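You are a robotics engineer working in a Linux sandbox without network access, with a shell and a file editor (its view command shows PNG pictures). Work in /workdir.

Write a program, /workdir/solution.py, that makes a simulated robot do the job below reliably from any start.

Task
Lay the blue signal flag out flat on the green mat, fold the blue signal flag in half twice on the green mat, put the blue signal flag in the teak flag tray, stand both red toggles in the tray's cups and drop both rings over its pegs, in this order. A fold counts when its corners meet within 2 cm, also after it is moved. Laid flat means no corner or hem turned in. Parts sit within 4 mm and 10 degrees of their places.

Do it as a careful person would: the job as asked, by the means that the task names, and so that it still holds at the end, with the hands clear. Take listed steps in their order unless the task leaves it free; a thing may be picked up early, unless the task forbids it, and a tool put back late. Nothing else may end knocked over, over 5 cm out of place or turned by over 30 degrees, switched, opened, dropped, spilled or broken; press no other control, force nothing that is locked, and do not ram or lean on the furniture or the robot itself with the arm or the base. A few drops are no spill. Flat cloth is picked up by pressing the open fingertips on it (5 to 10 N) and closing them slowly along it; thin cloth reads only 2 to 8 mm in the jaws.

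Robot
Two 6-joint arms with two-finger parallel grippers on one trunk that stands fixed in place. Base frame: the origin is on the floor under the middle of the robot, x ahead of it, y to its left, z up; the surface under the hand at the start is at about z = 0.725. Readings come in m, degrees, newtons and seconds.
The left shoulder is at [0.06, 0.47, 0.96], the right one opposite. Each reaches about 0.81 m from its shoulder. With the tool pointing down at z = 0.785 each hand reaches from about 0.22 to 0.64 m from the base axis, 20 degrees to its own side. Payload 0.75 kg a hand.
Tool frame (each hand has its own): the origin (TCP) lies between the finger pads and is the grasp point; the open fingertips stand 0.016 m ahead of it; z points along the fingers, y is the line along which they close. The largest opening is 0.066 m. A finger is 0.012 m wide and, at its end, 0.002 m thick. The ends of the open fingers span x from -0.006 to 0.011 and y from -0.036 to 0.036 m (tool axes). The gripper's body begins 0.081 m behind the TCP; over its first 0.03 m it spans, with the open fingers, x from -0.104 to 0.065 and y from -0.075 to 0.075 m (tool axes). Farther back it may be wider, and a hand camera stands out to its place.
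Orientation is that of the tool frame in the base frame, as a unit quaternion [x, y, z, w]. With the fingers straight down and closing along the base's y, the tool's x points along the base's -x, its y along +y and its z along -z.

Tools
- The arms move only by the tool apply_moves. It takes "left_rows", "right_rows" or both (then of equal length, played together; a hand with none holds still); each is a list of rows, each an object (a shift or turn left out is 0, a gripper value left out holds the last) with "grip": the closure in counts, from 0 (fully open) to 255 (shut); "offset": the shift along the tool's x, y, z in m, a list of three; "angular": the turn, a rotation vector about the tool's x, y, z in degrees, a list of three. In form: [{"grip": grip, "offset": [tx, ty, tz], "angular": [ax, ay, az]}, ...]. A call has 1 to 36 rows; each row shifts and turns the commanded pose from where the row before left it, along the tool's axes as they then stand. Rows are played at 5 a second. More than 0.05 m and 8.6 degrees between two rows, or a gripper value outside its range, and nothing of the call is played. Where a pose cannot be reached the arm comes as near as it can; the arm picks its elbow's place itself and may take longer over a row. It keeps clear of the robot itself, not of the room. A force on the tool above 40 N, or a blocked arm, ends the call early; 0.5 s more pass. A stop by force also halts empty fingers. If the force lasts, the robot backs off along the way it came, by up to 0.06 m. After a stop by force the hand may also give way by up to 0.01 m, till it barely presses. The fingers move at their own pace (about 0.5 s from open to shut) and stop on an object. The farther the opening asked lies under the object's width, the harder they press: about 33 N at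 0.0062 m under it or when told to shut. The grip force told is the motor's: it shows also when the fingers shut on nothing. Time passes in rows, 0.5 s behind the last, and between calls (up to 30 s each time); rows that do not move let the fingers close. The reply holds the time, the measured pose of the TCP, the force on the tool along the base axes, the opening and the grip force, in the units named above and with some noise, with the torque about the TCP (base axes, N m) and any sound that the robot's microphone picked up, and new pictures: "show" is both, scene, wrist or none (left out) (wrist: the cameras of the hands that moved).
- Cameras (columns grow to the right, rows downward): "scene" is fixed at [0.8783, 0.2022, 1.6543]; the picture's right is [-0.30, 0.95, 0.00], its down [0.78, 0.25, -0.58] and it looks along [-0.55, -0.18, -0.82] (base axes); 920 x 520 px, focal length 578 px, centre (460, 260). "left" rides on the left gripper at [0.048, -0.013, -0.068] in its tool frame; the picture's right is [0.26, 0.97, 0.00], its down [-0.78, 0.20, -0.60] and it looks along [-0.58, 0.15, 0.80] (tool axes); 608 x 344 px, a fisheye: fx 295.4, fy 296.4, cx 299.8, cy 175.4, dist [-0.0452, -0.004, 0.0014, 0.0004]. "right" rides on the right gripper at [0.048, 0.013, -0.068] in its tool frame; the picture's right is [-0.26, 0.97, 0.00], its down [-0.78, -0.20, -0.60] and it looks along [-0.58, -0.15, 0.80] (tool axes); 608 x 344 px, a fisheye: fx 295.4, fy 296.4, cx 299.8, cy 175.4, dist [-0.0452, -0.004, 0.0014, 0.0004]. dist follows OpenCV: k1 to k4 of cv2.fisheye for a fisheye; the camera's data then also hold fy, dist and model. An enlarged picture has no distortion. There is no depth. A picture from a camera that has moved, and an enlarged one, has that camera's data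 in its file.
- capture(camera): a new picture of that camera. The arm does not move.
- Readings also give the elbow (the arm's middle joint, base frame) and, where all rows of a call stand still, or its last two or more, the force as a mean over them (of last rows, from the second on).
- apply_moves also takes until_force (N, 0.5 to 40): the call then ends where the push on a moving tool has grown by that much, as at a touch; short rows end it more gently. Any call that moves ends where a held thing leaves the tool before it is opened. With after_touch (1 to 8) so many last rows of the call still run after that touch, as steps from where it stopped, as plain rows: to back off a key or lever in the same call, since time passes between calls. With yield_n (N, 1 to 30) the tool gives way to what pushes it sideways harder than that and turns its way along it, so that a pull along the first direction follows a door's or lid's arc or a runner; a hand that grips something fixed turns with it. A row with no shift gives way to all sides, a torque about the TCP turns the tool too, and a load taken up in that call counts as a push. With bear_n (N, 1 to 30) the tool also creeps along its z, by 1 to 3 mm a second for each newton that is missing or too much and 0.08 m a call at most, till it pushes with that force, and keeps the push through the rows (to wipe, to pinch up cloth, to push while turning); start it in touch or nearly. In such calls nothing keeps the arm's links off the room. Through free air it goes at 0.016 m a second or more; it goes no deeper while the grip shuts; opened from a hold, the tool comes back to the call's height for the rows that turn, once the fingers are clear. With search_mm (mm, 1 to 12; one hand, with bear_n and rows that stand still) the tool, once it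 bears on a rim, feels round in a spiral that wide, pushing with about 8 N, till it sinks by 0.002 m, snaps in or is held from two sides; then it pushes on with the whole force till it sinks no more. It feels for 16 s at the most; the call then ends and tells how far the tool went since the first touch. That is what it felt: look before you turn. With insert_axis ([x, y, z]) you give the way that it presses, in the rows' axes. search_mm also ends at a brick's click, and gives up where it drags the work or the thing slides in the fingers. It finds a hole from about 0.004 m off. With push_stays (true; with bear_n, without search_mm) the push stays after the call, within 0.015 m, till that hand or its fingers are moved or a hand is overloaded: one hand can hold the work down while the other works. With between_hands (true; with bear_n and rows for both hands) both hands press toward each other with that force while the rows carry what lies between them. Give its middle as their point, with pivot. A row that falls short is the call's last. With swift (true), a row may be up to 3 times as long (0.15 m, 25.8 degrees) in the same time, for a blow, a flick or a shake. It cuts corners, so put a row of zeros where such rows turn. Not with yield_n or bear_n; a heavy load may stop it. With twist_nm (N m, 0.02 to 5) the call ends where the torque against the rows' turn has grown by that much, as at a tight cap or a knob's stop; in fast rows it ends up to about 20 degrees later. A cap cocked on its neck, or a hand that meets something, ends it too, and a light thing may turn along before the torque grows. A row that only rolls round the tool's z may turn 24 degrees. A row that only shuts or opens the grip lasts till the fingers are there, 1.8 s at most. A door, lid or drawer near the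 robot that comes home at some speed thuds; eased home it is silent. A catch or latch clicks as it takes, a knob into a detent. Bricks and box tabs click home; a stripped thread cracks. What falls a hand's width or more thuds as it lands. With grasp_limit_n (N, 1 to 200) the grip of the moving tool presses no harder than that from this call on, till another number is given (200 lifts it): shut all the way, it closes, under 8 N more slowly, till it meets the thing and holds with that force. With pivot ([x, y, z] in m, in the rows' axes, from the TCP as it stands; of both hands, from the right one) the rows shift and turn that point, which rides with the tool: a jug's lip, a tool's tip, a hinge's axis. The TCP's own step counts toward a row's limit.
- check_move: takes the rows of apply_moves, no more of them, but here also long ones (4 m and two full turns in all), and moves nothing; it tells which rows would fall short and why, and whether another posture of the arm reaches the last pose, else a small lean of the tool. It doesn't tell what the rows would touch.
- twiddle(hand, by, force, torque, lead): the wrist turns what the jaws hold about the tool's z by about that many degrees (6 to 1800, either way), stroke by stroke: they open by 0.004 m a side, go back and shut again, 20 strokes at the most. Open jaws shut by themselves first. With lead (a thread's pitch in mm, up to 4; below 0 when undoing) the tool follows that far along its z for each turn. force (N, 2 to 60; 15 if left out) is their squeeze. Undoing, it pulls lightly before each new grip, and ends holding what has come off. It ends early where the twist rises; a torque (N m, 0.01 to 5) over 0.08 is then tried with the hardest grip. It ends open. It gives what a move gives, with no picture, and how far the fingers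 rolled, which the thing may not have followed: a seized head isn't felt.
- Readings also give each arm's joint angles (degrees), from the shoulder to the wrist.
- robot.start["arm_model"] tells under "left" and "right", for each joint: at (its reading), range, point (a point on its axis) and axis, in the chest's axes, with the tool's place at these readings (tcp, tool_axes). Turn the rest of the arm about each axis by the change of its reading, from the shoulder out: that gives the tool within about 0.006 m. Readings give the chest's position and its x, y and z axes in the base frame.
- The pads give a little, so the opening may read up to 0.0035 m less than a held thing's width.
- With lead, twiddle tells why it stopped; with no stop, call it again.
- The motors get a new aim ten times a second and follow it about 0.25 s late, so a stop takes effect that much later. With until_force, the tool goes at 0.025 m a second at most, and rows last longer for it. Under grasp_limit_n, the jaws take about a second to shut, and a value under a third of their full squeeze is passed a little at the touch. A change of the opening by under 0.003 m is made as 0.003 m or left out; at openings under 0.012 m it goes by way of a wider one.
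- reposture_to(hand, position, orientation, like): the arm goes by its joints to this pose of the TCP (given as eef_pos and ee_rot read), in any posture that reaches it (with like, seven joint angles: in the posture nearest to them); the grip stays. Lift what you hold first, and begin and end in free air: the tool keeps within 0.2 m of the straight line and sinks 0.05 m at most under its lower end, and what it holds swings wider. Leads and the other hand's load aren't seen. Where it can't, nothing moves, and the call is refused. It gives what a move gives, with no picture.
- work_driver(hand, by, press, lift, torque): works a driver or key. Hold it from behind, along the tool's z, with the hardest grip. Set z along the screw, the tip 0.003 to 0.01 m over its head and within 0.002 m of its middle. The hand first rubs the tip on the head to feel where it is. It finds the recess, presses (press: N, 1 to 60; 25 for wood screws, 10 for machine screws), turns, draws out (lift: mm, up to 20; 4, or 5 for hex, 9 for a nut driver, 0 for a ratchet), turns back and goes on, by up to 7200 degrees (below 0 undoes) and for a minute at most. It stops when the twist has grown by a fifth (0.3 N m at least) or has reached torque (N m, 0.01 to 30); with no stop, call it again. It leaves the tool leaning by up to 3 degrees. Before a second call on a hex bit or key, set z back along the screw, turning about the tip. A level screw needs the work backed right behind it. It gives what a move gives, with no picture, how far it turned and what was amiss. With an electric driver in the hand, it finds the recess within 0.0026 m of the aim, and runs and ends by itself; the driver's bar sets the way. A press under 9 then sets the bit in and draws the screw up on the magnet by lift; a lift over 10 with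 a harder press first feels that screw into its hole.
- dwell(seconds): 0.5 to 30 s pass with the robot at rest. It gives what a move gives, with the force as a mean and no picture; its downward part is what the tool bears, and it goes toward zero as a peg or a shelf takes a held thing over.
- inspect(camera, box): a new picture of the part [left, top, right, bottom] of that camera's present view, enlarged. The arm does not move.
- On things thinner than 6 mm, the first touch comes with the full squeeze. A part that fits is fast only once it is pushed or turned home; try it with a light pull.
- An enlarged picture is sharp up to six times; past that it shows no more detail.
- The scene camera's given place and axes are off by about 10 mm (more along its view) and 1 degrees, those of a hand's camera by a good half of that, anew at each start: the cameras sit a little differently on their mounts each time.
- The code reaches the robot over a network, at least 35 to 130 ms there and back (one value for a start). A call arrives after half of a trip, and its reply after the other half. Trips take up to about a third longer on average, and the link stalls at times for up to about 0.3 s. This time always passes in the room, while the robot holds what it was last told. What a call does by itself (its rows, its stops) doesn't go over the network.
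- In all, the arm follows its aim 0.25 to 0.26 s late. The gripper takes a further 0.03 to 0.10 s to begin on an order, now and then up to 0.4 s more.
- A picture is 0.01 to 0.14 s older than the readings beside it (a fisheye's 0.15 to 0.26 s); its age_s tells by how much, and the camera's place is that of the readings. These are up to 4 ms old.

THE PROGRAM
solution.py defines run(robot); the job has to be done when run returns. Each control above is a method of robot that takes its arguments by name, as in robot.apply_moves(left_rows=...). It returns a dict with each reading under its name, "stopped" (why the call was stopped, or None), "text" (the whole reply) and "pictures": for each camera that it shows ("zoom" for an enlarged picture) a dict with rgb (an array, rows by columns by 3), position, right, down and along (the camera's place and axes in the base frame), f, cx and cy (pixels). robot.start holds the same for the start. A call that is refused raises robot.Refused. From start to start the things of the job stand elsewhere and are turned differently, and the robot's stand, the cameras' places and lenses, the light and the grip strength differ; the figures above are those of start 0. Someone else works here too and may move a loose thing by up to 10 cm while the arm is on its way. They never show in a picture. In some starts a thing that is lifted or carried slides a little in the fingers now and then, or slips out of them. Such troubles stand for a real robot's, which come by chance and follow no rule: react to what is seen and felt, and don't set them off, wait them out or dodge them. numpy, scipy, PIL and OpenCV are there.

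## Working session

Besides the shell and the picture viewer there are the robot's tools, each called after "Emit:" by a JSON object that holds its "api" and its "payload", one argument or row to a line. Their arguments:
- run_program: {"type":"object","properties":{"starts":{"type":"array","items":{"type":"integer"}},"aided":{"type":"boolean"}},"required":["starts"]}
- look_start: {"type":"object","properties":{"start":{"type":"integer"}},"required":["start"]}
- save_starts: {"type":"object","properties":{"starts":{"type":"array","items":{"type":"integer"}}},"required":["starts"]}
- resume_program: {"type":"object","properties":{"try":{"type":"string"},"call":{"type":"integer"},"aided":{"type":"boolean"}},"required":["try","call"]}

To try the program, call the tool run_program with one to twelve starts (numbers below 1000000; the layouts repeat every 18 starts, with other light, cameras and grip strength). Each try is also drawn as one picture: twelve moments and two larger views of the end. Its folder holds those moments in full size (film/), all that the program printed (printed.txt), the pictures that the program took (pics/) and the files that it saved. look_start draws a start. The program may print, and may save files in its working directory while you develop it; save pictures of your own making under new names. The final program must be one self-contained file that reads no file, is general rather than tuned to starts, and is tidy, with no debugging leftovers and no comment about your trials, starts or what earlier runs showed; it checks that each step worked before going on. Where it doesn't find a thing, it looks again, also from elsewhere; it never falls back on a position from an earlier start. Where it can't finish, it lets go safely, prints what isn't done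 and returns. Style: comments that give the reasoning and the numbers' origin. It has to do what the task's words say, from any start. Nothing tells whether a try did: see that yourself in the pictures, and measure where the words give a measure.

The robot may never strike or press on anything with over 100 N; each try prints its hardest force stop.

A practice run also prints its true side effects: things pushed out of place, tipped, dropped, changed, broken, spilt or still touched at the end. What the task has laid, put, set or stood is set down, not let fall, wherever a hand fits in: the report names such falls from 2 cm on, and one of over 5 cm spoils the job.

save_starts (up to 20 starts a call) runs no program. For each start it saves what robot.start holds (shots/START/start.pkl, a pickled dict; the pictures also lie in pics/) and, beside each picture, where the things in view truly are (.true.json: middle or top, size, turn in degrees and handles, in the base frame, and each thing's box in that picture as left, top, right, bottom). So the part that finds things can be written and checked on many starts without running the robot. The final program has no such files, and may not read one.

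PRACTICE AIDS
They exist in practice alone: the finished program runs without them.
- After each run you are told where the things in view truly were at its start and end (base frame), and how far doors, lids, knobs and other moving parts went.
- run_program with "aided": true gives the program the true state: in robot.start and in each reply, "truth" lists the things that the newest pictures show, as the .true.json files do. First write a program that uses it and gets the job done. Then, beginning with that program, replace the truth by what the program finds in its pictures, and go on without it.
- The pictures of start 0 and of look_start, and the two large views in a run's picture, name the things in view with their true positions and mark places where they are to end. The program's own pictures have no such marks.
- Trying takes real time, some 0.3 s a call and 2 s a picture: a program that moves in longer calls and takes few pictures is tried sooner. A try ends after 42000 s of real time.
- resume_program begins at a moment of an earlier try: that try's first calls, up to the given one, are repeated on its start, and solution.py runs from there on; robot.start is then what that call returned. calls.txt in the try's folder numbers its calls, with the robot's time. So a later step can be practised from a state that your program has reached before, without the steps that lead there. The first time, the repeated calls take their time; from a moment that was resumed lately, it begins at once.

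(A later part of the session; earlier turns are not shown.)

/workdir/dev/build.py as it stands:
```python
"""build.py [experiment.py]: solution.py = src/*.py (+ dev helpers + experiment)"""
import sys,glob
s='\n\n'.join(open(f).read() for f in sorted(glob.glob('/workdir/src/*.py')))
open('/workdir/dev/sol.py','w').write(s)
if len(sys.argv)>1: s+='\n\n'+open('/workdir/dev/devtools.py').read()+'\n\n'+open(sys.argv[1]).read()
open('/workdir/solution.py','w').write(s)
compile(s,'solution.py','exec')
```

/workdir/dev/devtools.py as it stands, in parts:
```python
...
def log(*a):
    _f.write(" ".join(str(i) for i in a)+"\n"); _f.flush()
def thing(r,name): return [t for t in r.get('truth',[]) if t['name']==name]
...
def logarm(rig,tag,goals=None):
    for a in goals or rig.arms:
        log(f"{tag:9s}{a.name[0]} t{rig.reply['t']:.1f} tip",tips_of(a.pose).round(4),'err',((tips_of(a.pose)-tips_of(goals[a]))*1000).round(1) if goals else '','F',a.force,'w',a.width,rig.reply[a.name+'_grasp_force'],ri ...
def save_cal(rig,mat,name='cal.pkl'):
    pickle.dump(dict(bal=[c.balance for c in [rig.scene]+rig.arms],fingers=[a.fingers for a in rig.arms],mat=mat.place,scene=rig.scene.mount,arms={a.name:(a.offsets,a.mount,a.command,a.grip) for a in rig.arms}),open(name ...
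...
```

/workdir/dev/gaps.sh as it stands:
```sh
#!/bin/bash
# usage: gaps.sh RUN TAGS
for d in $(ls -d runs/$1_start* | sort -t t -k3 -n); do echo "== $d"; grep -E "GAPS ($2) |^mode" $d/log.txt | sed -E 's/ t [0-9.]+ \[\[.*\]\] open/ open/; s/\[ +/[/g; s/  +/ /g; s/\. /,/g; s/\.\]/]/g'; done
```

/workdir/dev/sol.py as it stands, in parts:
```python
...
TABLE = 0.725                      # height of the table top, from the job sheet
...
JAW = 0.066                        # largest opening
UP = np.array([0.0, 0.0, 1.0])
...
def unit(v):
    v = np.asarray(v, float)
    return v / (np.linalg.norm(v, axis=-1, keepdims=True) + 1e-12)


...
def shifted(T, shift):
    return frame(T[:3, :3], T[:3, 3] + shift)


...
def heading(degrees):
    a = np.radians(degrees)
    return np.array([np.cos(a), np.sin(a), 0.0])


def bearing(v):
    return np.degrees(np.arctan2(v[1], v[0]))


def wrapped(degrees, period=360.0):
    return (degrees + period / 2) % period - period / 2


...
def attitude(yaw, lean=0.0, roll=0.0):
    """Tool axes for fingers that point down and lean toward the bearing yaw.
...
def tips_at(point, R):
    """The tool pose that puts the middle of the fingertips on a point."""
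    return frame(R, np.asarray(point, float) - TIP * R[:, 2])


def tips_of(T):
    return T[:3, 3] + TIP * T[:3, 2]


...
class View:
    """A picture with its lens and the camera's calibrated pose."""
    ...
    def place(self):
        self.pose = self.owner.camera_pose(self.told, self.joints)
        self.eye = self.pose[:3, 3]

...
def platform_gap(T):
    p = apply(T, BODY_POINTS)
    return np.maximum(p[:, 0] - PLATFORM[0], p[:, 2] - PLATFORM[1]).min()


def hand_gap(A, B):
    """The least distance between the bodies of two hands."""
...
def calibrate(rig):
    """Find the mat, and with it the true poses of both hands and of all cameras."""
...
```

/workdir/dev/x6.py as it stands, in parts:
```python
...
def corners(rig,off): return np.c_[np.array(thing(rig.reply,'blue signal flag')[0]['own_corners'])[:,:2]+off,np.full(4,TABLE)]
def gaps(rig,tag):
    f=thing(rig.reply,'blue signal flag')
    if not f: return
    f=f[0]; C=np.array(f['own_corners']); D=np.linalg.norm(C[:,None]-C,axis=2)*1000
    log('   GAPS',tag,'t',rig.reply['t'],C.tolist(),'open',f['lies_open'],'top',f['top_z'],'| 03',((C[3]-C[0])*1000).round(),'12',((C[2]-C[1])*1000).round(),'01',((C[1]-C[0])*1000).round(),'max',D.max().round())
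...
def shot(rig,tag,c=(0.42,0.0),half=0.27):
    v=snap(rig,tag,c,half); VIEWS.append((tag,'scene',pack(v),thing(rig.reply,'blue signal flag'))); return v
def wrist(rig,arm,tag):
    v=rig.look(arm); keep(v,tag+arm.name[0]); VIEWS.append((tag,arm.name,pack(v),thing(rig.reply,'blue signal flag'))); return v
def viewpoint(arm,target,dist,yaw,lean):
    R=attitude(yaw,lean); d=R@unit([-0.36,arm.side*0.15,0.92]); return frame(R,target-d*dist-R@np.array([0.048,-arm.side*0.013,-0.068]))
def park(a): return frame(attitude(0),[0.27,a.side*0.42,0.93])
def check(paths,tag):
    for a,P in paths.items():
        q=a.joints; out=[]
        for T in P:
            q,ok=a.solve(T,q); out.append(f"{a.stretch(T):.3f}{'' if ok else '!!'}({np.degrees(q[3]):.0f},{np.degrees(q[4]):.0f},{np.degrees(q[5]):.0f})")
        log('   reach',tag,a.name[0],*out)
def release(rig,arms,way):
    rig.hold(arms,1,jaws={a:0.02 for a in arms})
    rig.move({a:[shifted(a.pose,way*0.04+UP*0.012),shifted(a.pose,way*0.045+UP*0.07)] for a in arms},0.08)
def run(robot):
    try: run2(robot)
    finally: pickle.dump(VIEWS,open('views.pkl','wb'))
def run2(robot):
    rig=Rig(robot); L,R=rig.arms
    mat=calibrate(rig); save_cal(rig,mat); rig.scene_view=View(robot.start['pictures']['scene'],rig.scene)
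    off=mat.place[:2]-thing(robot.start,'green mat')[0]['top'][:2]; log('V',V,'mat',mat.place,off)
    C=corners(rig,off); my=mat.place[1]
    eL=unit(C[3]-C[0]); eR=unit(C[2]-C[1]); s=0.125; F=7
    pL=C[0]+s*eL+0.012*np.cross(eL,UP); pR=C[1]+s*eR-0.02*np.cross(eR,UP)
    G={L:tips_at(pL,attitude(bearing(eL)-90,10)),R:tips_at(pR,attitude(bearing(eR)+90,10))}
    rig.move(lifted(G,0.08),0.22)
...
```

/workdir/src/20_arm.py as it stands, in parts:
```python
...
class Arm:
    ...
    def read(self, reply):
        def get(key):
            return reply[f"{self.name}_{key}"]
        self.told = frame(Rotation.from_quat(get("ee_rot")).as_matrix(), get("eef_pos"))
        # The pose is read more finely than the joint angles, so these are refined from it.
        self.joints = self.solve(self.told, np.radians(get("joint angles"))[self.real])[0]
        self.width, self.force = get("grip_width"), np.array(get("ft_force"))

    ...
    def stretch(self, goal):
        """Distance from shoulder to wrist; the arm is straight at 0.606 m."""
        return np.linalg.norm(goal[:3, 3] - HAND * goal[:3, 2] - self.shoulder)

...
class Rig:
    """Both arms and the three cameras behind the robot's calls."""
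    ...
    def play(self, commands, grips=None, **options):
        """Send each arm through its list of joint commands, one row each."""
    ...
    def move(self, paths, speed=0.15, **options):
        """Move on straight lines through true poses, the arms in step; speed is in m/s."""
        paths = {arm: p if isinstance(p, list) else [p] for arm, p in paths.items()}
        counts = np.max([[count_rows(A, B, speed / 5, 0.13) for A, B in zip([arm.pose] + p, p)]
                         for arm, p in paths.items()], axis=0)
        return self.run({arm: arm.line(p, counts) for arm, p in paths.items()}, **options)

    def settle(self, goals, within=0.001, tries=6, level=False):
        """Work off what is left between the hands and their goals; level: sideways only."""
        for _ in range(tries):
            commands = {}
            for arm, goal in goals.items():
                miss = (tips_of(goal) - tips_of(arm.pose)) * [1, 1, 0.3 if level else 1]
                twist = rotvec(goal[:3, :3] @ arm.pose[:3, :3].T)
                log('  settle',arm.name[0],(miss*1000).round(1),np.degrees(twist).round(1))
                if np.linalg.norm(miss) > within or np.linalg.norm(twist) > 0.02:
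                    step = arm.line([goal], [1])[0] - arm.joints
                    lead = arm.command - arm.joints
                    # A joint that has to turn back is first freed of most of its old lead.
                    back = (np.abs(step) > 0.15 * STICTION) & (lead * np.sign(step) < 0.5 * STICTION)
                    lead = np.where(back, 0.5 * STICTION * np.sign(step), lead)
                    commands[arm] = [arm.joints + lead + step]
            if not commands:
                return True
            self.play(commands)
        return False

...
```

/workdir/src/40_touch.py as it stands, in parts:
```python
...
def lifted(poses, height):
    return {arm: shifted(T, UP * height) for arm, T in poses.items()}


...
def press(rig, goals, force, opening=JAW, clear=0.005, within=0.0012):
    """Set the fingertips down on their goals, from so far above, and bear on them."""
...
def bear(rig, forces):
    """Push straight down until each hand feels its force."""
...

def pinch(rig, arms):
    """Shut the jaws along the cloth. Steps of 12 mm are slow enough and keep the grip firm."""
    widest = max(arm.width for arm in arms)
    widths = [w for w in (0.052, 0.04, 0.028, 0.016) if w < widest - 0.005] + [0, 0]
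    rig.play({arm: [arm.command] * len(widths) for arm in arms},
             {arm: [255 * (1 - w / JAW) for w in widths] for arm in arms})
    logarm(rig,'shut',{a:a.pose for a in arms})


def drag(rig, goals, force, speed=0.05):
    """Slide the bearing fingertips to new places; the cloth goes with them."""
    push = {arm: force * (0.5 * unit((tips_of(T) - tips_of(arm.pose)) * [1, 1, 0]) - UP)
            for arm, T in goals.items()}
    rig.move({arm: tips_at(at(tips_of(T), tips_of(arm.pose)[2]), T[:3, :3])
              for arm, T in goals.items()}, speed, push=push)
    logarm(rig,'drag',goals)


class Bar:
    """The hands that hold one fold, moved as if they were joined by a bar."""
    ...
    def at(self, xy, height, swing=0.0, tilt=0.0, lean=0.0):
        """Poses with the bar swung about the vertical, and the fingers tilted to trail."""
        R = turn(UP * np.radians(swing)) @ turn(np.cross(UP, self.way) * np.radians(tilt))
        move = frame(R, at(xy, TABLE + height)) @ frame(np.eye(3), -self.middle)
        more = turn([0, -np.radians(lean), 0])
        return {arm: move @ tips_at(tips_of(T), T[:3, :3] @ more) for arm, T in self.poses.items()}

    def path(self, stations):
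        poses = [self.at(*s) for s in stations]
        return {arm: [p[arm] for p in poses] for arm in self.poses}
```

```bash
cd /workdir; python3 - <<'EOF'
import re
s=open('src/40_touch.py').read()
old=s[s.index('def pinch('):s.index('def drag(')]
new='''def pinch(rig, arms, force):
    """Shut the jaws along the cloth. Steps of 12 mm are slow enough and keep the grip firm."""
    for _ in range(4):
        widest = max(arm.width for arm in arms)
        widths = [w for w in (0.052, 0.04, 0.028, 0.016) if w < widest - 0.005] + [0, 0]
        reply = rig.play({arm: [arm.command] * len(widths) for arm in arms},
                         {arm: [255 * (1 - min(w, arm.width) / JAW) for w in widths] for arm in arms})
        logarm(rig,'shut',{a:a.pose for a in arms})
        if not reply["stopped"] or max(arm.width for arm in arms) < 0.005:
            return
        # The cloth creeping under the pads can read as a slip, which ends the call and the push.
        for arm in arms:
            arm.push = np.zeros(3)
        bear(rig, {arm: force for arm in arms})


'''
open('src/40_touch.py','w').write(s.replace(old,new))
s=open('src/20_arm.py').read()
s=s.replace("                log('  settle',arm.name[0],(miss*1000).round(1),np.degrees(twist).round(1))\n","")
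open('src/20_arm.py','w').write(s)
EOF
python3 - <<'EOF'
s=open('/workdir/dev/x6.py').read()
head=s[:s.index('def run2')]
head=head.replace("""out.append(f"{a.stretch(T):.3f}{'' if ok else '!!'}({np.degrees(q[3]):.0f},{np.degrees(q[4]):.0f},{np.degrees(q[5]):.0f})")""","""out.append(f"{a.stretch(T):.3f}{'' if ok else '!!'}({np.degrees(q[3]):.0f},{np.degrees(q[4]):.0f},{np.degrees(q[5]):.0f})p{platform_gap(T)*1000:.0f}")""")
head=head.replace("""        log('   reach',tag,a.name[0],*out)
""","""        log('   reach',tag,a.name[0],*out)
    if len(paths)==2: log('   handgap',[round(hand_gap(A,B)*1000) for A,B in zip(*paths.values())])
""")
open('/workdir/dev/xcommon.py','w').write(head)
s=open('/workdir/dev/build.py').read()
s=s.replace("+'\\n\\n'+open(sys.argv[1]).read()","+'\\n\\n'+'\\n\\n'.join(open(f).read() for f in sys.argv[1:])")
open('/workdir/dev/build.py','w').write(s)
EOF
cat > dev/x7.py <<'EOF'
def rel(rig,tag,w,off,bar):
    """corners relative to the hands: behind the bar, across, height"""
    f=thing(rig.reply,'blue signal flag')
    if not f: return
    C=np.array(f[0]['own_corners'])+np.r_[off,0]; m=np.mean([tips_of(a.pose) for a in rig.arms],axis=0)
    a,b=[tips_of(a.pose) for a in rig.arms]; u=unit((a-b)*[1,1,0]); back=np.cross(u,UP)
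    if back[0]<0: back=-back
    log(f"   REL {tag:10s} x{m[0]:.3f} h{(a[2]-TABLE)*1000:.0f},{(b[2]-TABLE)*1000:.0f} back",((C-m)@back*1000).round(),'across',((C-m)@u*1000).round(),'z',((C[:,2]-TABLE)*1000).round(),rig.reply['stopped'] or '')
def profile(name,l,D):
    """(travel, height, tilt) stations, speed"""
    t=30 if 't' in name else 12
    P={'A':[(0.03,l+0.035),(0.06,l-0.005),(0.12,l-0.04),(D,0.012)],
       'B':[(0,l+0.008),(0.06,l-0.008),(0.13,l-0.027),(D,0.012)],
       'C':[(0,l+0.012),(0.01,l-0.010),(0.10,l-0.014),(0.14,l-0.03),(D,0.012)],
       'D':[(0,l+0.012),(0.01,l-0.020),(0.10,l-0.024),(0.14,l-0.04),(D,0.012)],
       'E':[(0,l+0.012),(0.01,l-0.003),(0.07,l-0.007),(0.13,l-0.02),(D,0.012)]}[name[0]]
    if name[0]=='A': P=[(D-0.22+s,h) for s,h in P[:-1]]+[P[-1]]
    return [(s,h,t if k<len(P)-1 else 5) for k,(s,h) in enumerate(P)], 0.24 if 'f' in name else 0.09
def lay(rig,bar,name,l,e,w,sw,D,off,tag,lean=0,sw0=None):
    st,speed=profile(name,l,D); sw0=sw if sw0 is None else sw0
    S=[(e-w*(D-s),h,sw0+(sw-sw0)*s/D,t,lean*(1 if k<len(st)-1 else 1)) for k,(s,h,t) in enumerate(st)]
    up=(S[0][0],l+0.03)+S[0][2:]
    rig.move(bar.path([up]),0.15,rest=2); rel(rig,'hang',w,off,bar)
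    P=bar.path(S); check(P,name)
    if 'f' in name: rig.move(P,speed)
    else:
        rig.move({a:p[:2] for a,p in P.items()},speed); rel(rig,name,w,off,bar)
        for k in range(2,len(S)):
            rig.move({a:p[k] for a,p in P.items()},speed)
            if k<len(S)-1: rel(rig,name,w,off,bar)
            if k==len(S)-2 and V%4==0: shot(rig,tag+name,e-w*(D-st[k][0]-0.03),0.22 if tag=='L1' else 0.14)
    rel(rig,tag+' '+name,w,off,bar); gaps(rig,tag+' '+name)
def unlay(rig,bar,l,e,w,sw,lean=0):
    rig.move(bar.path([(e-w*0.12,l+0.03,sw,12,lean)]),0.15)
def run2(robot):
    rig=Rig(robot); L,R=rig.arms
    mat=calibrate(rig); save_cal(rig,mat); rig.scene_view=View(robot.start['pictures']['scene'],rig.scene)
    off=mat.place[:2]-thing(robot.start,'green mat')[0]['top'][:2]; log('V',V,'mat',mat.place,off)
    C=corners(rig,off); my=mat.place[1]
    eL=unit(C[3]-C[0]); eR=unit(C[2]-C[1]); s=0.125; F=6
    pL=C[0]+s*eL+0.012*np.cross(eL,UP); pR=C[1]+s*eR-0.02*np.cross(eR,UP)
    G={L:tips_at(pL,attitude(bearing(eL)-90,10)),R:tips_at(pR,attitude(bearing(eR)+90,10))}
    rig.move(lifted(G,0.08),0.22)
    press(rig,G,F,within=0.004)
    W=[0.366,0.361,0.372][V%3]
    iL=(tips_of(L.pose)-C[0])@np.cross(eL,UP); iR=-(tips_of(R.pose)-C[1])@np.cross(eR,UP)
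    def spread(W): return {L:tips_at([0.42-0.15+s,my+W/2-iL,TABLE],attitude(-90,10)),R:tips_at([0.42-0.15+s,my-W/2+iR,TABLE],attitude(90,10))}
    drag(rig,spread(W),F); gaps(rig,'drag')
    if V%3==2: drag(rig,spread(0.364),F,0.02); gaps(rig,'back')
    rig.run({a:[a.joints]*3 for a in rig.arms},push={a:-UP*1.0 for a in rig.arms}); logarm(rig,'eased')
    rig.move({a:shifted(a.pose,UP*0.008) for a in rig.arms},0.02,free=False)
    rig.move({a:shifted(a.pose,UP*0.035) for a in rig.arms}); gaps(rig,'FLAT')
    shot(rig,'flat')
    # fold 1
    C=corners(rig,off); mL=(C[0]+C[3])/2; mR=(C[1]+C[2])/2; u=unit(mL-mR); way=np.cross(UP,u)
    inset=0.018; bias=0.002
    G={L:tips_at(mL-inset*u-bias*way,attitude(bearing(-u),10)),R:tips_at(mR+inset*u-bias*way,attitude(bearing(u),10))}
    press(rig,G,6); pinch(rig,[L,R],6); gaps(rig,'shut')
    bar=Bar(G,way); sw=wrapped(180-bearing(way)); l=0.117; e=np.array([0.29,my]); w=np.array([-1,0])
    rig.move(bar.path([(bar.middle,0.04),(bar.middle,l+0.03)]),0.1)
    names=[['A','C','Bf','B'],['Ct','D','Af','Bt'],['E','Btf','Dt','C'],['B','Et','Cf','Ct']][V%4]
    for k,name in enumerate(names):
        if k: unlay(rig,bar,l,e,w,sw)
        lay(rig,bar,name,l,e,w,sw,0.245,off,'L1')
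    release(rig,[L,R],at(w,0)*0.5); gaps(rig,'FOLD1')
    rig.move({a:shifted(a.pose,[0.04,a.side*0.1,0.08]) for a in rig.arms},0.2); shot(rig,'fold1')
    # fold 2
    ccw=V<6; far,near=(L,R) if ccw else (R,L); sg=1 if ccw else -1
    F2=9
    C=corners(rig,off); mL=(C[0]+C[3])/2; mR=(C[1]+C[2])/2; u=unit(mL-mR); a0=np.cross(u,UP); hem=(mL+mR)/2
    hem=hem+a0*(max((C-hem)@a0)-0.003)
    G={far:tips_at(hem-a0*0.018,attitude(bearing(a0),0)),near:tips_at(hem-a0*0.122,attitude(bearing(a0),25))}
    check({a:[T] for a,T in G.items()},'pinch2')
    rig.move({far:shifted(G[far],UP*0.07+u*sg*0.1),near:shifted(G[near],UP*0.07-u*sg*0.1)},0.2)
    rig.move(lifted(G,0.06),0.15)
    press(rig,G,F2,clear=0.012); pinch(rig,[L,R],F2); gaps(rig,'shut2')
    bar=Bar(G,u*sg); sw=wrapped(180-8*sg-bearing(u*sg)); w=heading(180-8*sg)[:2]; l=0.150; e=np.array([0.295,0.02*sg]); m=bar.middle[:2]; m2=np.array([0.34,0.03*sg])
    st=[(m,0.04),(m2,l+0.02)]+[(m2+(0.03*k,-0.01*k*sg),l+0.03,sw*k/4,3*k,0) for k in range(1,5)]
    P=bar.path(st); check(P,'f2')
    rig.move(P,0.1); logarm(rig,'swung',{a:p[-1] for a,p in P.items()}); gaps(rig,'swung')
    names=[['Ct','Dt','Btf','Bt'],['Bt','Et','Atf','Ct'],['Dt','At','Ctf','Et']][V%3]
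    for k,name in enumerate(names):
        if k: unlay(rig,bar,l,e,w,sw)
        lay(rig,bar,name,l,e,w,sw,0.245,off,'L2')
    release(rig,[L,R],at(w,0)*0.5); gaps(rig,'FOLD2')
    rig.move({a:shifted(a.pose,[0.03,a.side*0.1,0.08]) for a in rig.arms},0.2)
    mid=at(e-0.065*w,TABLE)
    rig.move({L:park(L),R:viewpoint(R,mid,0.27,50,0)},0.22,jaws={L:JAW,R:JAW},rest=2); gaps(rig,'rest'); shot(rig,'fold2',mid,0.17); v=wrist(rig,R,'fold2')
EOF
python3 dev/build.py dev/xcommon.py dev/x7.py; python3 dev/fake.py 0 | tail -5; grep -E "reach|handgap" /tmp/fake_start0/log.txt | cut -c1-200
```

```text
unreachable left [0.5557 0.0979 0.8926]
unreachable left [0.5219 0.0265 0.886 ]
t 132.29999999999765
   reach A l 0.518(-0,57,-49)p201 0.488(-1,48,-46)p171 0.442(-4,37,-39)p111 0.395(3,27,-35)p24
   reach A r 0.524(-1,58,-48)p201 0.495(-2,49,-45)p171 0.450(-4,39,-38)p111 0.403(2,28,-34)p24
   handgap [10, 10, 10, 10]
   reach C l 0.554(1,61,-54)p256 0.543(1,56,-53)p246 0.476(-2,45,-45)p156 0.446(-4,39,-40)p116 0.395(3,27,-35)p24
   reach C r 0.560(0,62,-53)p256 0.549(0,58,-52)p246 0.483(-2,46,-44)p156 0.454(-4,40,-39)p116 0.403(2,28,-34)p24
   handgap [10, 10, 10, 10, 10]
   reach Bf l 0.553(1,60,-54)p256 0.505(-1,50,-49)p196 0.453(-3,41,-41)p126 0.395(3,27,-35)p24
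   reach Bf r 0.560(0,62,-53)p256 0.512(-1,51,-48)p196 0.461(-3,42,-40)p126 0.403(2,28,-34)p24
   handgap [10, 10, 10, 10]
   reach B l 0.553(1,60,-54)p256 0.505(-1,50,-49)p196 0.453(-3,41,-41)p126 0.395(3,27,-35)p24
   reach B r 0.560(0,62,-53)p256 0.512(-1,51,-48)p196 0.461(-3,42,-40)p126 0.403(2,28,-34)p24
   handgap [10, 10, 10, 10]
   reach pinch2 l 0.680!!(0,76,42)p306
   reach pinch2 r 0.561(-27,54,74)p136
   handgap [21]
   reach f2 l 0.680!!(0,83,42)p306 0.573(0,86,51)p148 0.575(1,85,69)p169 0.571(0,81,88)p182 0.570(-3,78,110)p180 0.578(-8,79,132)p186
   reach f2 r 0.559(-26,57,72)p136 0.539(-26,72,83)p108 0.504(-24,60,59)p116 0.479(-19,49,30)p115 0.473(-7,42,-6)p127 0.489(10,43,-47)p170
   handgap [21, 21, 21, 21, 21, 21]
   reach Ct l 0.575(-22,61,137)p238 0.563(-23,56,140)p225 0.498(-30,48,154)p139 0.470(-34,44,162)p100 0.455(-6,44,146)p33
   reach Ct r 0.497(-10,28,-40)p216 0.487(-12,24,-36)p197 0.436(-32,21,-10)p125 0.416(-45,20,7)p85 0.404(21,13,-42)p14
   handgap [21, 21, 21, 21, 21]
   reach Dt l 0.575(-22,61,137)p238 0.562(-23,55,140)p215 0.497(-30,47,155)p139 0.469(-35,43,163)p100 0.455(-6,44,146)p33
   reach Dt r 0.497(-10,28,-40)p216 0.485(-13,23,-35)p195 0.435(-34,20,-7)p125 0.415(-48,19,11)p85 0.404(21,13,-42)p14
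   handgap [21, 21, 21, 21, 21]
   reach Btf l 0.574(-22,60,137)p238 0.527(-27,51,147)p179 0.477(-33,45,160)p110 0.455(-6,44,146)p33
   reach Btf r 0.496(-10,28,-39)p212 0.458(-22,22,-23)p165 0.420(-42,20,3)p95 0.404(21,13,-42)p14
   handgap [21, 21, 21, 21]
   reach Bt l 0.574(-22,60,137)p238 0.527(-27,51,147)p179 0.477(-33,45,160)p110 0.455(-6,44,146)p33
   reach Bt r 0.496(-10,28,-39)p212 0.458(-22,22,-23)p165 0.420(-42,20,3)p95 0.404(21,13,-42)p14
   handgap [21, 21, 21, 21]
```

Emit:
{"api": "run_program", "payload": {
  "starts": [0,18,36,54,72,90,108,126,144,162,180,198],
  "aided": true
}}

```text
start 0: the program ran to its end; ended at 153 s after 92 calls; force stops 0; side effects: none; picture: runs/010_start0/film.png
truly, at the start (base frame, m): blue signal flag middle [0.416, 0.02, 0.732], its own corners [[0.277, 0.141, 0.725], [0.268, -0.113, 0.736], [0.568, -0.105, 0.725], [0.572, 0.09, 0.727]], 63% lying open; green mat top [0.415, 0.005, 0.725], turned -90.0 degrees; teak flag tray inside top [0.408, -0.359, 0.731], turned -66.0 degrees; teak flag tray middle [0.385, -0.369, 0.741], turned -66.0 degrees; flag toggle middle [0.268, 0.445, 0.747], turned 27.0 degrees; halyard ring middle [0.282, 0.4, 0.735], turned -65.0 degrees; flag toggle middle [0.329, 0.341, 0.756], turned -42.0 degrees; halyard ring middle [0.374, 0.336, 0.737], turned -177.0 degrees; toggle board middle [0.314, 0.325, 0.733], turned -98.0 degrees
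truly, at the end (base frame, m): blue signal flag middle [0.361, 0.043, 0.736], its own corners [[0.425, 0.115, 0.725], [0.425, 0.073, 0.736], [0.444, 0.121, 0.725], [0.376, 0.105, 0.725]], 19% lying open; green mat top [0.415, 0.005, 0.725], turned -90.0 degrees; teak flag tray inside top [0.408, -0.359, 0.731], turned -66.0 degrees; teak flag tray middle [0.385, -0.369, 0.741], turned -66.0 degrees; flag toggle middle [0.268, 0.445, 0.747], turned 27.0 degrees; halyard ring middle [0.282, 0.4, 0.735], turned -65.0 degrees; flag toggle middle [0.329, 0.341, 0.756], turned -42.0 degrees; halyard ring middle [0.374, 0.336, 0.737], turned -177.0 degrees; toggle board middle [0.314, 0.325, 0.733], turned -98.0 degrees

start 18: the program ran to its end; ended at 157 s after 91 calls; force stops 0; side effects: none; picture: runs/010_start18/film.png
truly, at the start (base frame, m): blue signal flag middle [0.416, 0.02, 0.732], its own corners [[0.277, 0.141, 0.725], [0.268, -0.113, 0.736], [0.568, -0.105, 0.725], [0.572, 0.09, 0.727]], 63% lying open; green mat top [0.415, 0.005, 0.725], turned -90.0 degrees; teak flag tray inside top [0.408, -0.359, 0.731], turned -66.0 degrees; teak flag tray middle [0.385, -0.369, 0.741], turned -66.0 degrees; flag toggle middle [0.268, 0.445, 0.747], turned 27.0 degrees; halyard ring middle [0.282, 0.4, 0.735], turned -65.0 degrees; flag toggle middle [0.329, 0.341, 0.756], turned -42.0 degrees; halyard ring middle [0.374, 0.336, 0.737], turned -177.0 degrees; toggle board middle [0.314, 0.325, 0.733], turned -98.0 degrees
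truly, at the end (base frame, m): blue signal flag middle [0.355, -0.002, 0.734], its own corners [[0.452, 0.006, 0.725], [0.459, -0.025, 0.76], [0.448, 0.061, 0.725], [0.338, 0.008, 0.727]], 22% lying open; green mat top [0.415, 0.005, 0.725], turned -90.0 degrees; teak flag tray inside top [0.408, -0.359, 0.731], turned -66.0 degrees; teak flag tray middle [0.385, -0.369, 0.741], turned -66.0 degrees; flag toggle middle [0.268, 0.445, 0.747], turned 27.0 degrees; halyard ring middle [0.282, 0.4, 0.735], turned -65.0 degrees; flag toggle middle [0.329, 0.341, 0.756], turned -42.0 degrees; halyard ring middle [0.374, 0.336, 0.737], turned -177.0 degrees; toggle board middle [0.314, 0.325, 0.733], turned -98.0 degrees

start 36: the program ran to its end; ended at 169 s after 94 calls; force stops 0; side effects: none; picture: runs/010_start36/film.png
truly, at the start (base frame, m): blue signal flag middle [0.416, 0.02, 0.732], its own corners [[0.277, 0.141, 0.725], [0.268, -0.113, 0.736], [0.568, -0.105, 0.725], [0.572, 0.09, 0.727]], 63% lying open; green mat top [0.415, 0.005, 0.725], turned -90.0 degrees; teak flag tray inside top [0.408, -0.359, 0.731], turned -66.0 degrees; teak flag tray middle [0.385, -0.369, 0.741], turned -66.0 degrees; flag toggle middle [0.268, 0.445, 0.747], turned 27.0 degrees; halyard ring middle [0.282, 0.4, 0.735], turned -65.0 degrees; flag toggle middle [0.329, 0.341, 0.756], turned -42.0 degrees; halyard ring middle [0.374, 0.336, 0.737], turned -177.0 degrees; toggle board middle [0.314, 0.325, 0.733], turned -98.0 degrees
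truly, at the end (base frame, m): blue signal flag middle [0.318, -0.049, 0.735], its own corners [[0.36, -0.181, 0.726], [0.353, -0.022, 0.739], [0.405, -0.029, 0.745], [0.39, 0.054, 0.725]], 26% lying open; green mat top [0.415, 0.005, 0.725], turned -90.0 degrees; teak flag tray inside top [0.408, -0.359, 0.731], turned -66.0 degrees; teak flag tray middle [0.385, -0.369, 0.741], turned -66.0 degrees; flag toggle middle [0.268, 0.445, 0.747], turned 27.0 degrees; halyard ring middle [0.282, 0.4, 0.735], turned -65.0 degrees; flag toggle middle [0.329, 0.341, 0.756], turned -42.0 degrees; halyard ring middle [0.374, 0.336, 0.737], turned -177.0 degrees; toggle board middle [0.314, 0.325, 0.733], turned -98.0 degrees

start 54: the program ran to its end; ended at 157 s after 91 calls; force stops 0; side effects: none; picture: runs/010_start54/film.png
truly, at the start (base frame, m): blue signal flag middle [0.416, 0.02, 0.732], its own corners [[0.277, 0.141, 0.725], [0.268, -0.113, 0.736], [0.568, -0.105, 0.725], [0.572, 0.09, 0.727]], 63% lying open; green mat top [0.415, 0.005, 0.725], turned -90.0 degrees; teak flag tray inside top [0.408, -0.359, 0.731], turned -66.0 degrees; teak flag tray middle [0.385, -0.369, 0.741], turned -66.0 degrees; flag toggle middle [0.268, 0.445, 0.747], turned 27.0 degrees; halyard ring middle [0.282, 0.4, 0.735], turned -65.0 degrees; flag toggle middle [0.329, 0.341, 0.756], turned -42.0 degrees; halyard ring middle [0.374, 0.336, 0.737], turned -177.0 degrees; toggle board middle [0.314, 0.325, 0.733], turned -98.0 degrees
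truly, at the end (base frame, m): blue signal flag middle [0.35, -0.005, 0.733], its own corners [[0.429, -0.004, 0.725], [0.437, -0.032, 0.745], [0.445, 0.069, 0.725], [0.396, 0.045, 0.725]], 23% lying open; green mat top [0.415, 0.005, 0.725], turned -90.0 degrees; teak flag tray inside top [0.408, -0.359, 0.731], turned -66.0 degrees; teak flag tray middle [0.385, -0.369, 0.741], turned -66.0 degrees; flag toggle middle [0.268, 0.445, 0.747], turned 27.0 degrees; halyard ring middle [0.282, 0.4, 0.735], turned -65.0 degrees; flag toggle middle [0.329, 0.341, 0.756], turned -42.0 degrees; halyard ring middle [0.374, 0.336, 0.737], turned -177.0 degrees; toggle board middle [0.314, 0.325, 0.733], turned -98.0 degrees

start 72: the program ran to its end; ended at 154 s after 91 calls; force stops 0; side effects: none; picture: runs/010_start72/film.png
truly, at the start (base frame, m): blue signal flag middle [0.416, 0.02, 0.732], its own corners [[0.277, 0.141, 0.725], [0.268, -0.113, 0.736], [0.568, -0.105, 0.725], [0.572, 0.09, 0.727]], 63% lying open; green mat top [0.415, 0.005, 0.725], turned -90.0 degrees; teak flag tray inside top [0.408, -0.359, 0.731], turned -66.0 degrees; teak flag tray middle [0.385, -0.369, 0.741], turned -66.0 degrees; flag toggle middle [0.268, 0.445, 0.747], turned 27.0 degrees; halyard ring middle [0.282, 0.4, 0.735], turned -65.0 degrees; flag toggle middle [0.329, 0.341, 0.756], turned -42.0 degrees; halyard ring middle [0.374, 0.336, 0.737], turned -177.0 degrees; toggle board middle [0.314, 0.325, 0.733], turned -98.0 degrees
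truly, at the end (base frame, m): blue signal flag middle [0.344, 0.002, 0.73], its own corners [[0.426, 0.058, 0.725], [0.419, 0.01, 0.726], [0.459, 0.057, 0.735], [0.385, 0.05, 0.725]], 22% lying open; green mat top [0.415, 0.005, 0.725], turned -90.0 degrees; teak flag tray inside top [0.408, -0.359, 0.731], turned -66.0 degrees; teak flag tray middle [0.385, -0.369, 0.741], turned -66.0 degrees; flag toggle middle [0.268, 0.445, 0.747], turned 27.0 degrees; halyard ring middle [0.282, 0.4, 0.735], turned -65.0 degrees; flag toggle middle [0.329, 0.341, 0.756], turned -42.0 degrees; halyard ring middle [0.374, 0.336, 0.737], turned -177.0 degrees; toggle board middle [0.314, 0.325, 0.733], turned -98.0 degrees

start 90: the program ran to its end; ended at 155 s after 93 calls; force stops 0; side effects: none; picture: runs/010_start90/film.png
truly, at the start (base frame, m): blue signal flag middle [0.416, 0.02, 0.732], its own corners [[0.277, 0.141, 0.725], [0.268, -0.113, 0.736], [0.568, -0.105, 0.725], [0.572, 0.09, 0.727]], 63% lying open; green mat top [0.415, 0.005, 0.725], turned -90.0 degrees; teak flag tray inside top [0.408, -0.359, 0.731], turned -66.0 degrees; teak flag tray middle [0.385, -0.369, 0.741], turned -66.0 degrees; flag toggle middle [0.268, 0.445, 0.747], turned 27.0 degrees; halyard ring middle [0.282, 0.4, 0.735], turned -65.0 degrees; flag toggle middle [0.329, 0.341, 0.756], turned -42.0 degrees; halyard ring middle [0.374, 0.336, 0.737], turned -177.0 degrees; toggle board middle [0.314, 0.325, 0.733], turned -98.0 degrees
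truly, at the end (base frame, m): blue signal flag middle [0.346, 0.017, 0.733], its own corners [[0.446, 0.053, 0.725], [0.424, 0.083, 0.725], [0.436, 0.093, 0.728], [0.412, 0.05, 0.725]], 21% lying open; green mat top [0.415, 0.005, 0.725], turned -90.0 degrees; teak flag tray inside top [0.408, -0.359, 0.731], turned -66.0 degrees; teak flag tray middle [0.385, -0.369, 0.741], turned -66.0 degrees; flag toggle middle [0.268, 0.445, 0.747], turned 27.0 degrees; halyard ring middle [0.282, 0.4, 0.735], turned -65.0 degrees; flag toggle middle [0.329, 0.341, 0.756], turned -42.0 degrees; halyard ring middle [0.374, 0.336, 0.737], turned -177.0 degrees; toggle board middle [0.314, 0.325, 0.733], turned -98.0 degrees

start 108: the program ran to its end; ended at 184 s after 96 calls; force stops 2, the hardest at 41 N; side effects: none; picture: runs/010_start108/film.png
truly, at the start (base frame, m): blue signal flag middle [0.416, 0.02, 0.732], its own corners [[0.277, 0.141, 0.725], [0.268, -0.113, 0.736], [0.568, -0.105, 0.725], [0.572, 0.09, 0.727]], 63% lying open; green mat top [0.415, 0.005, 0.725], turned -90.0 degrees; teak flag tray inside top [0.408, -0.359, 0.731], turned -66.0 degrees; teak flag tray middle [0.385, -0.369, 0.741], turned -66.0 degrees; flag toggle middle [0.268, 0.445, 0.747], turned 27.0 degrees; halyard ring middle [0.282, 0.4, 0.735], turned -65.0 degrees; flag toggle middle [0.329, 0.341, 0.756], turned -42.0 degrees; halyard ring middle [0.374, 0.336, 0.737], turned -177.0 degrees; toggle board middle [0.314, 0.325, 0.733], turned -98.0 degrees
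truly, at the end (base frame, m): blue signal flag middle [0.311, 0.048, 0.738], its own corners [[0.385, 0.055, 0.74], [0.335, 0.009, 0.733], [0.358, -0.103, 0.726], [0.378, 0.043, 0.746]], 20% lying open; green mat top [0.415, 0.005, 0.725], turned -90.0 degrees; teak flag tray inside top [0.408, -0.359, 0.731], turned -66.0 degrees; teak flag tray middle [0.385, -0.369, 0.741], turned -66.0 degrees; flag toggle middle [0.268, 0.445, 0.747], turned 27.0 degrees; halyard ring middle [0.282, 0.4, 0.735], turned -65.0 degrees; flag toggle middle [0.329, 0.341, 0.756], turned -42.0 degrees; halyard ring middle [0.374, 0.336, 0.737], turned -177.0 degrees; toggle board middle [0.314, 0.325, 0.733], turned -98.0 degrees

start 126: the program ran to its end; ended at 160 s after 92 calls; force stops 0; side effects: none; picture: runs/010_start126/film.png
truly, at the start (base frame, m): blue signal flag middle [0.416, 0.02, 0.732], its own corners [[0.277, 0.141, 0.725], [0.268, -0.113, 0.736], [0.568, -0.105, 0.725], [0.572, 0.09, 0.727]], 63% lying open; green mat top [0.415, 0.005, 0.725], turned -90.0 degrees; teak flag tray inside top [0.408, -0.359, 0.731], turned -66.0 degrees; teak flag tray middle [0.385, -0.369, 0.741], turned -66.0 degrees; flag toggle middle [0.268, 0.445, 0.747], turned 27.0 degrees; halyard ring middle [0.282, 0.4, 0.735], turned -65.0 degrees; flag toggle middle [0.329, 0.341, 0.756], turned -42.0 degrees; halyard ring middle [0.374, 0.336, 0.737], turned -177.0 degrees; toggle board middle [0.314, 0.325, 0.733], turned -98.0 degrees
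truly, at the end (base frame, m): blue signal flag middle [0.325, 0.004, 0.729], its own corners [[0.392, 0.19, 0.739], [0.385, -0.185, 0.728], [0.39, -0.18, 0.727], [0.387, 0.183, 0.736]], 43% lying open; green mat top [0.415, 0.005, 0.725], turned -90.0 degrees; teak flag tray inside top [0.408, -0.359, 0.731], turned -66.0 degrees; teak flag tray middle [0.385, -0.369, 0.741], turned -66.0 degrees; flag toggle middle [0.268, 0.445, 0.747], turned 27.0 degrees; halyard ring middle [0.282, 0.4, 0.735], turned -65.0 degrees; flag toggle middle [0.329, 0.341, 0.756], turned -42.0 degrees; halyard ring middle [0.374, 0.336, 0.737], turned -177.0 degrees; toggle board middle [0.314, 0.325, 0.733], turned -98.0 degrees

start 144: the program ran to its end; ended at 154 s after 97 calls; force stops 1, the hardest at 40 N; side effects: none; picture: runs/010_start144/film.png
truly, at the start (base frame, m): blue signal flag middle [0.416, 0.02, 0.732], its own corners [[0.277, 0.141, 0.725], [0.268, -0.113, 0.736], [0.568, -0.105, 0.725], [0.572, 0.09, 0.727]], 63% lying open; green mat top [0.415, 0.005, 0.725], turned -90.0 degrees; teak flag tray inside top [0.408, -0.359, 0.731], turned -66.0 degrees; teak flag tray middle [0.385, -0.369, 0.741], turned -66.0 degrees; flag toggle middle [0.268, 0.445, 0.747], turned 27.0 degrees; halyard ring middle [0.282, 0.4, 0.735], turned -65.0 degrees; flag toggle middle [0.329, 0.341, 0.756], turned -42.0 degrees; halyard ring middle [0.374, 0.336, 0.737], turned -177.0 degrees; toggle board middle [0.314, 0.325, 0.733], turned -98.0 degrees
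truly, at the end (base frame, m): blue signal flag middle [0.324, 0.001, 0.728], its own corners [[0.389, 0.184, 0.733], [0.377, -0.174, 0.725], [0.392, -0.176, 0.733], [0.373, 0.192, 0.742]], 43% lying open; green mat top [0.415, 0.005, 0.725], turned -90.0 degrees; teak flag tray inside top [0.408, -0.359, 0.731], turned -66.0 degrees; teak flag tray middle [0.385, -0.369, 0.741], turned -66.0 degrees; flag toggle middle [0.268, 0.445, 0.747], turned 27.0 degrees; halyard ring middle [0.282, 0.4, 0.735], turned -65.0 degrees; flag toggle middle [0.329, 0.341, 0.756], turned -42.0 degrees; halyard ring middle [0.374, 0.336, 0.737], turned -177.0 degrees; toggle board middle [0.314, 0.325, 0.733], turned -98.0 degrees

start 162: the program ran to its end; ended at 160 s after 89 calls; force stops 0; side effects: none; picture: runs/010_start162/film.png
truly, at the start (base frame, m): blue signal flag middle [0.416, 0.02, 0.732], its own corners [[0.277, 0.141, 0.725], [0.268, -0.113, 0.736], [0.568, -0.105, 0.725], [0.572, 0.09, 0.727]], 63% lying open; green mat top [0.415, 0.005, 0.725], turned -90.0 degrees; teak flag tray inside top [0.408, -0.359, 0.731], turned -66.0 degrees; teak flag tray middle [0.385, -0.369, 0.741], turned -66.0 degrees; flag toggle middle [0.268, 0.445, 0.747], turned 27.0 degrees; halyard ring middle [0.282, 0.4, 0.735], turned -65.0 degrees; flag toggle middle [0.329, 0.341, 0.756], turned -42.0 degrees; halyard ring middle [0.374, 0.336, 0.737], turned -177.0 degrees; toggle board middle [0.314, 0.325, 0.733], turned -98.0 degrees
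truly, at the end (base frame, m): blue signal flag middle [0.346, -0.007, 0.729], its own corners [[0.428, -0.066, 0.736], [0.42, -0.03, 0.73], [0.408, -0.079, 0.725], [0.431, -0.046, 0.744]], 21% lying open; green mat top [0.415, 0.005, 0.725], turned -90.0 degrees; teak flag tray inside top [0.408, -0.359, 0.731], turned -66.0 degrees; teak flag tray middle [0.385, -0.369, 0.741], turned -66.0 degrees; flag toggle middle [0.268, 0.445, 0.747], turned 27.0 degrees; halyard ring middle [0.282, 0.4, 0.735], turned -65.0 degrees; flag toggle middle [0.329, 0.341, 0.756], turned -42.0 degrees; halyard ring middle [0.374, 0.336, 0.737], turned -177.0 degrees; toggle board middle [0.314, 0.325, 0.733], turned -98.0 degrees

start 180: the program ran to its end; ended at 173 s after 90 calls; force stops 1, the hardest at 40 N; side effects: none; picture: runs/010_start180/film.png
truly, at the start (base frame, m): blue signal flag middle [0.416, 0.02, 0.732], its own corners [[0.277, 0.141, 0.725], [0.268, -0.113, 0.736], [0.568, -0.105, 0.725], [0.572, 0.09, 0.727]], 63% lying open; green mat top [0.415, 0.005, 0.725], turned -90.0 degrees; teak flag tray inside top [0.408, -0.359, 0.731], turned -66.0 degrees; teak flag tray middle [0.385, -0.369, 0.741], turned -66.0 degrees; flag toggle middle [0.268, 0.445, 0.747], turned 27.0 degrees; halyard ring middle [0.282, 0.4, 0.735], turned -65.0 degrees; flag toggle middle [0.329, 0.341, 0.756], turned -42.0 degrees; halyard ring middle [0.374, 0.336, 0.737], turned -177.0 degrees; toggle board middle [0.314, 0.325, 0.733], turned -98.0 degrees
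truly, at the end (base frame, m): blue signal flag middle [0.304, 0.045, 0.737], its own corners [[0.391, 0.1, 0.738], [0.27, 0.122, 0.725], [0.391, -0.064, 0.726], [0.365, 0.045, 0.759]], 23% lying open; green mat top [0.415, 0.005, 0.725], turned -90.0 degrees; teak flag tray inside top [0.408, -0.359, 0.731], turned -66.0 degrees; teak flag tray middle [0.385, -0.369, 0.741], turned -66.0 degrees; flag toggle middle [0.268, 0.445, 0.747], turned 27.0 degrees; halyard ring middle [0.282, 0.4, 0.735], turned -65.0 degrees; flag toggle middle [0.329, 0.341, 0.756], turned -42.0 degrees; halyard ring middle [0.374, 0.336, 0.737], turned -177.0 degrees; toggle board middle [0.314, 0.325, 0.733], turned -98.0 degrees

start 198: the program ran to its end; ended at 163 s after 93 calls; force stops 0; side effects: none; picture: runs/010_start198/film.png
truly, at the start (base frame, m): blue signal flag middle [0.416, 0.02, 0.732], its own corners [[0.277, 0.141, 0.725], [0.268, -0.113, 0.736], [0.568, -0.105, 0.725], [0.572, 0.09, 0.727]], 63% lying open; green mat top [0.415, 0.005, 0.725], turned -90.0 degrees; teak flag tray inside top [0.408, -0.359, 0.731], turned -66.0 degrees; teak flag tray middle [0.385, -0.369, 0.741], turned -66.0 degrees; flag toggle middle [0.268, 0.445, 0.747], turned 27.0 degrees; halyard ring middle [0.282, 0.4, 0.735], turned -65.0 degrees; flag toggle middle [0.329, 0.341, 0.756], turned -42.0 degrees; halyard ring middle [0.374, 0.336, 0.737], turned -177.0 degrees; toggle board middle [0.314, 0.325, 0.733], turned -98.0 degrees
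truly, at the end (base frame, m): blue signal flag middle [0.339, -0.023, 0.734], its own corners [[0.432, -0.063, 0.742], [0.422, -0.057, 0.725], [0.34, -0.112, 0.725], [0.437, -0.06, 0.748]], 21% lying open; green mat top [0.415, 0.005, 0.725], turned -90.0 degrees; teak flag tray inside top [0.408, -0.359, 0.731], turned -66.0 degrees; teak flag tray middle [0.385, -0.369, 0.741], turned -66.0 degrees; flag toggle middle [0.268, 0.445, 0.747], turned 27.0 degrees; halyard ring middle [0.282, 0.4, 0.735], turned -65.0 degrees; flag toggle middle [0.329, 0.341, 0.756], turned -42.0 degrees; halyard ring middle [0.374, 0.336, 0.737], turned -177.0 degrees; toggle board middle [0.314, 0.325, 0.733], turned -98.0 degrees
```

```bash
cd /workdir; bash dev/gaps.sh 010 "drag|back|FLAT|L1 [A-Za-z]+|FOLD1" | sed -E 's/ top [0-9.]+//; s/ 01 .*//; s/ GAPS //' 
```

```text
== runs/010_start0
drag open 0.98 | 03 [298,-8,13] 12 [296,2,-20]
FLAT open 0.98 | 03 [299,-6,12] 12 [298,-2,-13]
L1 A open 0.41 | 03 [10,-13,13] 12 [27,-35,6]
L1 C open 0.42 | 03 [4,-11,12] 12 [29,-35,4]
L1 Bf open 0.41 | 03 [3,-11,13] 12 [31,-37,0]
L1 B open 0.4 | 03 [5,-10,12] 12 [32,-34,3]
FOLD1 open 0.42 | 03 [4,-10,14] 12 [32,-34,2]
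== runs/010_start18
drag open 1.0 | 03 [299,-8,15] 12 [299,1,-10]
FLAT open 1.0 | 03 [299,-5,13] 12 [299,-3,-11]
L1 Ct open 0.44 | 03 [-9,-1,8] 12 [-1,0,0]
L1 D open 0.44 | 03 [-9,0,5] 12 [4,-1,2]
L1 Af open 0.42 | 03 [-9,0,6] 12 [4,0,2]
L1 Bt open 0.43 | 03 [-10,0,5] 12 [3,1,3]
FOLD1 open 0.45 | 03 [-9,-1,7] 12 [2,1,0]
== runs/010_start36
drag open 1.0 | 03 [296,-10,14] 12 [298,-1,-12]
back open 0.96 | 03 [289,-13,16] 12 [291,-7,-17]
FLAT open 0.98 | 03 [288,-5,14] 12 [292,-13,-15]
L1 E open 0.55 | 03 [246,-98,15] 12 [-51,-38,0]
L1 Btf open 0.5 | 03 [246,-90,30] 12 [-57,-38,0]
L1 Dt open 0.5 | 03 [241,-103,17] 12 [-60,-35,0]
L1 C open 0.49 | 03 [240,-106,21] 12 [-55,-31,0]
FOLD1 open 0.5 | 03 [240,-105,21] 12 [-54,-35,0]
== runs/010_start54
drag open 1.0 | 03 [299,-12,14] 12 [294,-5,-29]
FLAT open 1.0 | 03 [299,-4,12] 12 [298,-6,-15]
L1 B open 0.43 | 03 [1,-1,5] 12 [20,-15,0]
L1 Et open 0.4 | 03 [0,-2,5] 12 [19,-15,0]
L1 Cf open 0.41 | 03 [4,-2,6] 12 [20,-16,0]
L1 Ct open 0.39 | 03 [0,-1,6] 12 [22,-14,3]
FOLD1 open 0.47 | 03 [-1,-2,9] 12 [21,-15,4]
== runs/010_start72
drag open 0.97 | 03 [298,-7,13] 12 [299,12,-11]
FLAT open 0.97 | 03 [298,-7,11] 12 [299,11,-10]
L1 A open 0.46 | 03 [-6,-2,7] 12 [18,5,0]
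L1 C open 0.46 | 03 [-5,-2,7] 12 [46,-29,4]
L1 Bf open 0.46 | 03 [-4,-4,9] 12 [44,-29,14]
L1 B open 0.45 | 03 [-4,-4,7] 12 [46,-29,10]
FOLD1 open 0.47 | 03 [-4,-5,9] 12 [46,-28,6]
== runs/010_start90
drag open 0.97 | 03 [294,-43,11] 12 [299,-1,-18]
back open 0.97 | 03 [297,-29,13] 12 [299,0,-10]
FLAT open 0.97 | 03 [296,-28,12] 12 [300,0,-10]
L1 Ct open 0.45 | 03 [0,-4,10] 12 [3,-10,0]
L1 D open 0.44 | 03 [-2,1,9] 12 [4,-10,0]
L1 Af open 0.43 | 03 [-5,1,8] 12 [4,-9,0]
L1 Bt open 0.43 | 03 [-5,2,8] 12 [3,-9,0]
FOLD1 open 0.44 | 03 [-5,2,8] 12 [4,-9,0]
== runs/010_start108
drag open 0.97 | 03 [296,-34,12] 12 [298,4,-15]
FLAT open 0.97 | 03 [296,-34,13] 12 [298,0,-16]
L1 E open 0.51 | 03 [-15,31,4] 12 [274,30,1]
L1 Btf open 0.48 | 03 [-9,15,4] 12 [275,11,0]
L1 Dt open 0.47 | 03 [23,-20,11] 12 [275,29,1]
L1 C open 0.44 | 03 [10,-10,0] 12 [275,14,6]
FOLD1 open 0.45 | 03 [13,-10,0] 12 [274,14,4]
== runs/010_start126
drag open 0.97 | 03 [299,-9,14] 12 [300,8,-11]
FLAT open 0.97 | 03 [298,-6,12] 12 [300,6,-10]
L1 B open 0.42 | 03 [-6,-1,6] 12 [8,2,3]
L1 Et open 0.42 | 03 [-7,-7,5] 12 [5,4,1]
L1 Cf open 0.42 | 03 [-8,-3,0] 12 [3,2,0]
L1 Ct open 0.41 | 03 [-7,-3,-1] 12 [6,3,-1]
FOLD1 open 0.44 | 03 [-5,-2,-2] 12 [5,3,0]
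== runs/010_start144
drag open 0.98 | 03 [288,-2,12] 12 [294,5,-11]
back open 0.9 | 03 [252,-5,14] 12 [294,-5,-16]
FLAT open 0.91 | 03 [256,-3,14] 12 [294,-5,-16]
L1 A open 0.39 | 03 [-7,5,12] 12 [13,-5,10]
L1 C open 0.4 | 03 [-9,8,11] 12 [18,-3,8]
L1 Bf open 0.39 | 03 [-10,7,11] 12 [18,-4,8]
L1 B open 0.41 | 03 [-10,10,10] 12 [17,-3,6]
FOLD1 open 0.44 | 03 [-11,8,11] 12 [16,-4,8]
== runs/010_start162
drag open 1.0 | 03 [298,-10,13] 12 [300,0,-11]
FLAT open 1.0 | 03 [299,-11,13] 12 [300,-1,-11]
L1 Ct open 0.44 | 03 [-10,0,8] 12 [43,-25,-1]
L1 D open 0.43 | 03 [-13,1,6] 12 [42,-26,-1]
L1 Af open 0.44 | 03 [-13,1,6] 12 [42,-25,-1]
L1 Bt open 0.43 | 03 [-15,1,10] 12 [41,-24,-1]
FOLD1 open 0.45 | 03 [-15,0,12] 12 [42,-23,0]
== runs/010_start180
drag open 0.99 | 03 [297,-10,13] 12 [300,7,-10]
FLAT open 0.99 | 03 [297,-13,13] 12 [299,4,-11]
L1 E open 0.5 | 03 [4,-28,29] 12 [266,36,0]
L1 Btf open 0.48 | 03 [5,-41,43] 12 [263,48,-11]
L1 Dt open 0.46 | 03 [17,-39,28] 12 [265,33,-6]
L1 C open 0.43 | 03 [24,-39,24] 12 [265,-5,-9]
FOLD1 open 0.44 | 03 [29,-36,21] 12 [266,-7,-6]
== runs/010_start198
drag open 0.96 | 03 [298,-26,12] 12 [298,4,-14]
back open 0.95 | 03 [298,-27,13] 12 [297,10,-13]
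FLAT open 0.94 | 03 [298,-27,14] 12 [298,12,-13]
L1 B open 0.49 | 03 [16,-7,8] 12 [15,-14,5]
L1 Et open 0.49 | 03 [15,-7,10] 12 [13,-15,7]
L1 Cf open 0.47 | 03 [4,-8,12] 12 [14,-12,4]
L1 Ct open 0.46 | 03 [2,-7,12] 12 [13,-13,11]
FOLD1 open 0.46 | 03 [2,-9,12] 12 [13,-12,0]
```

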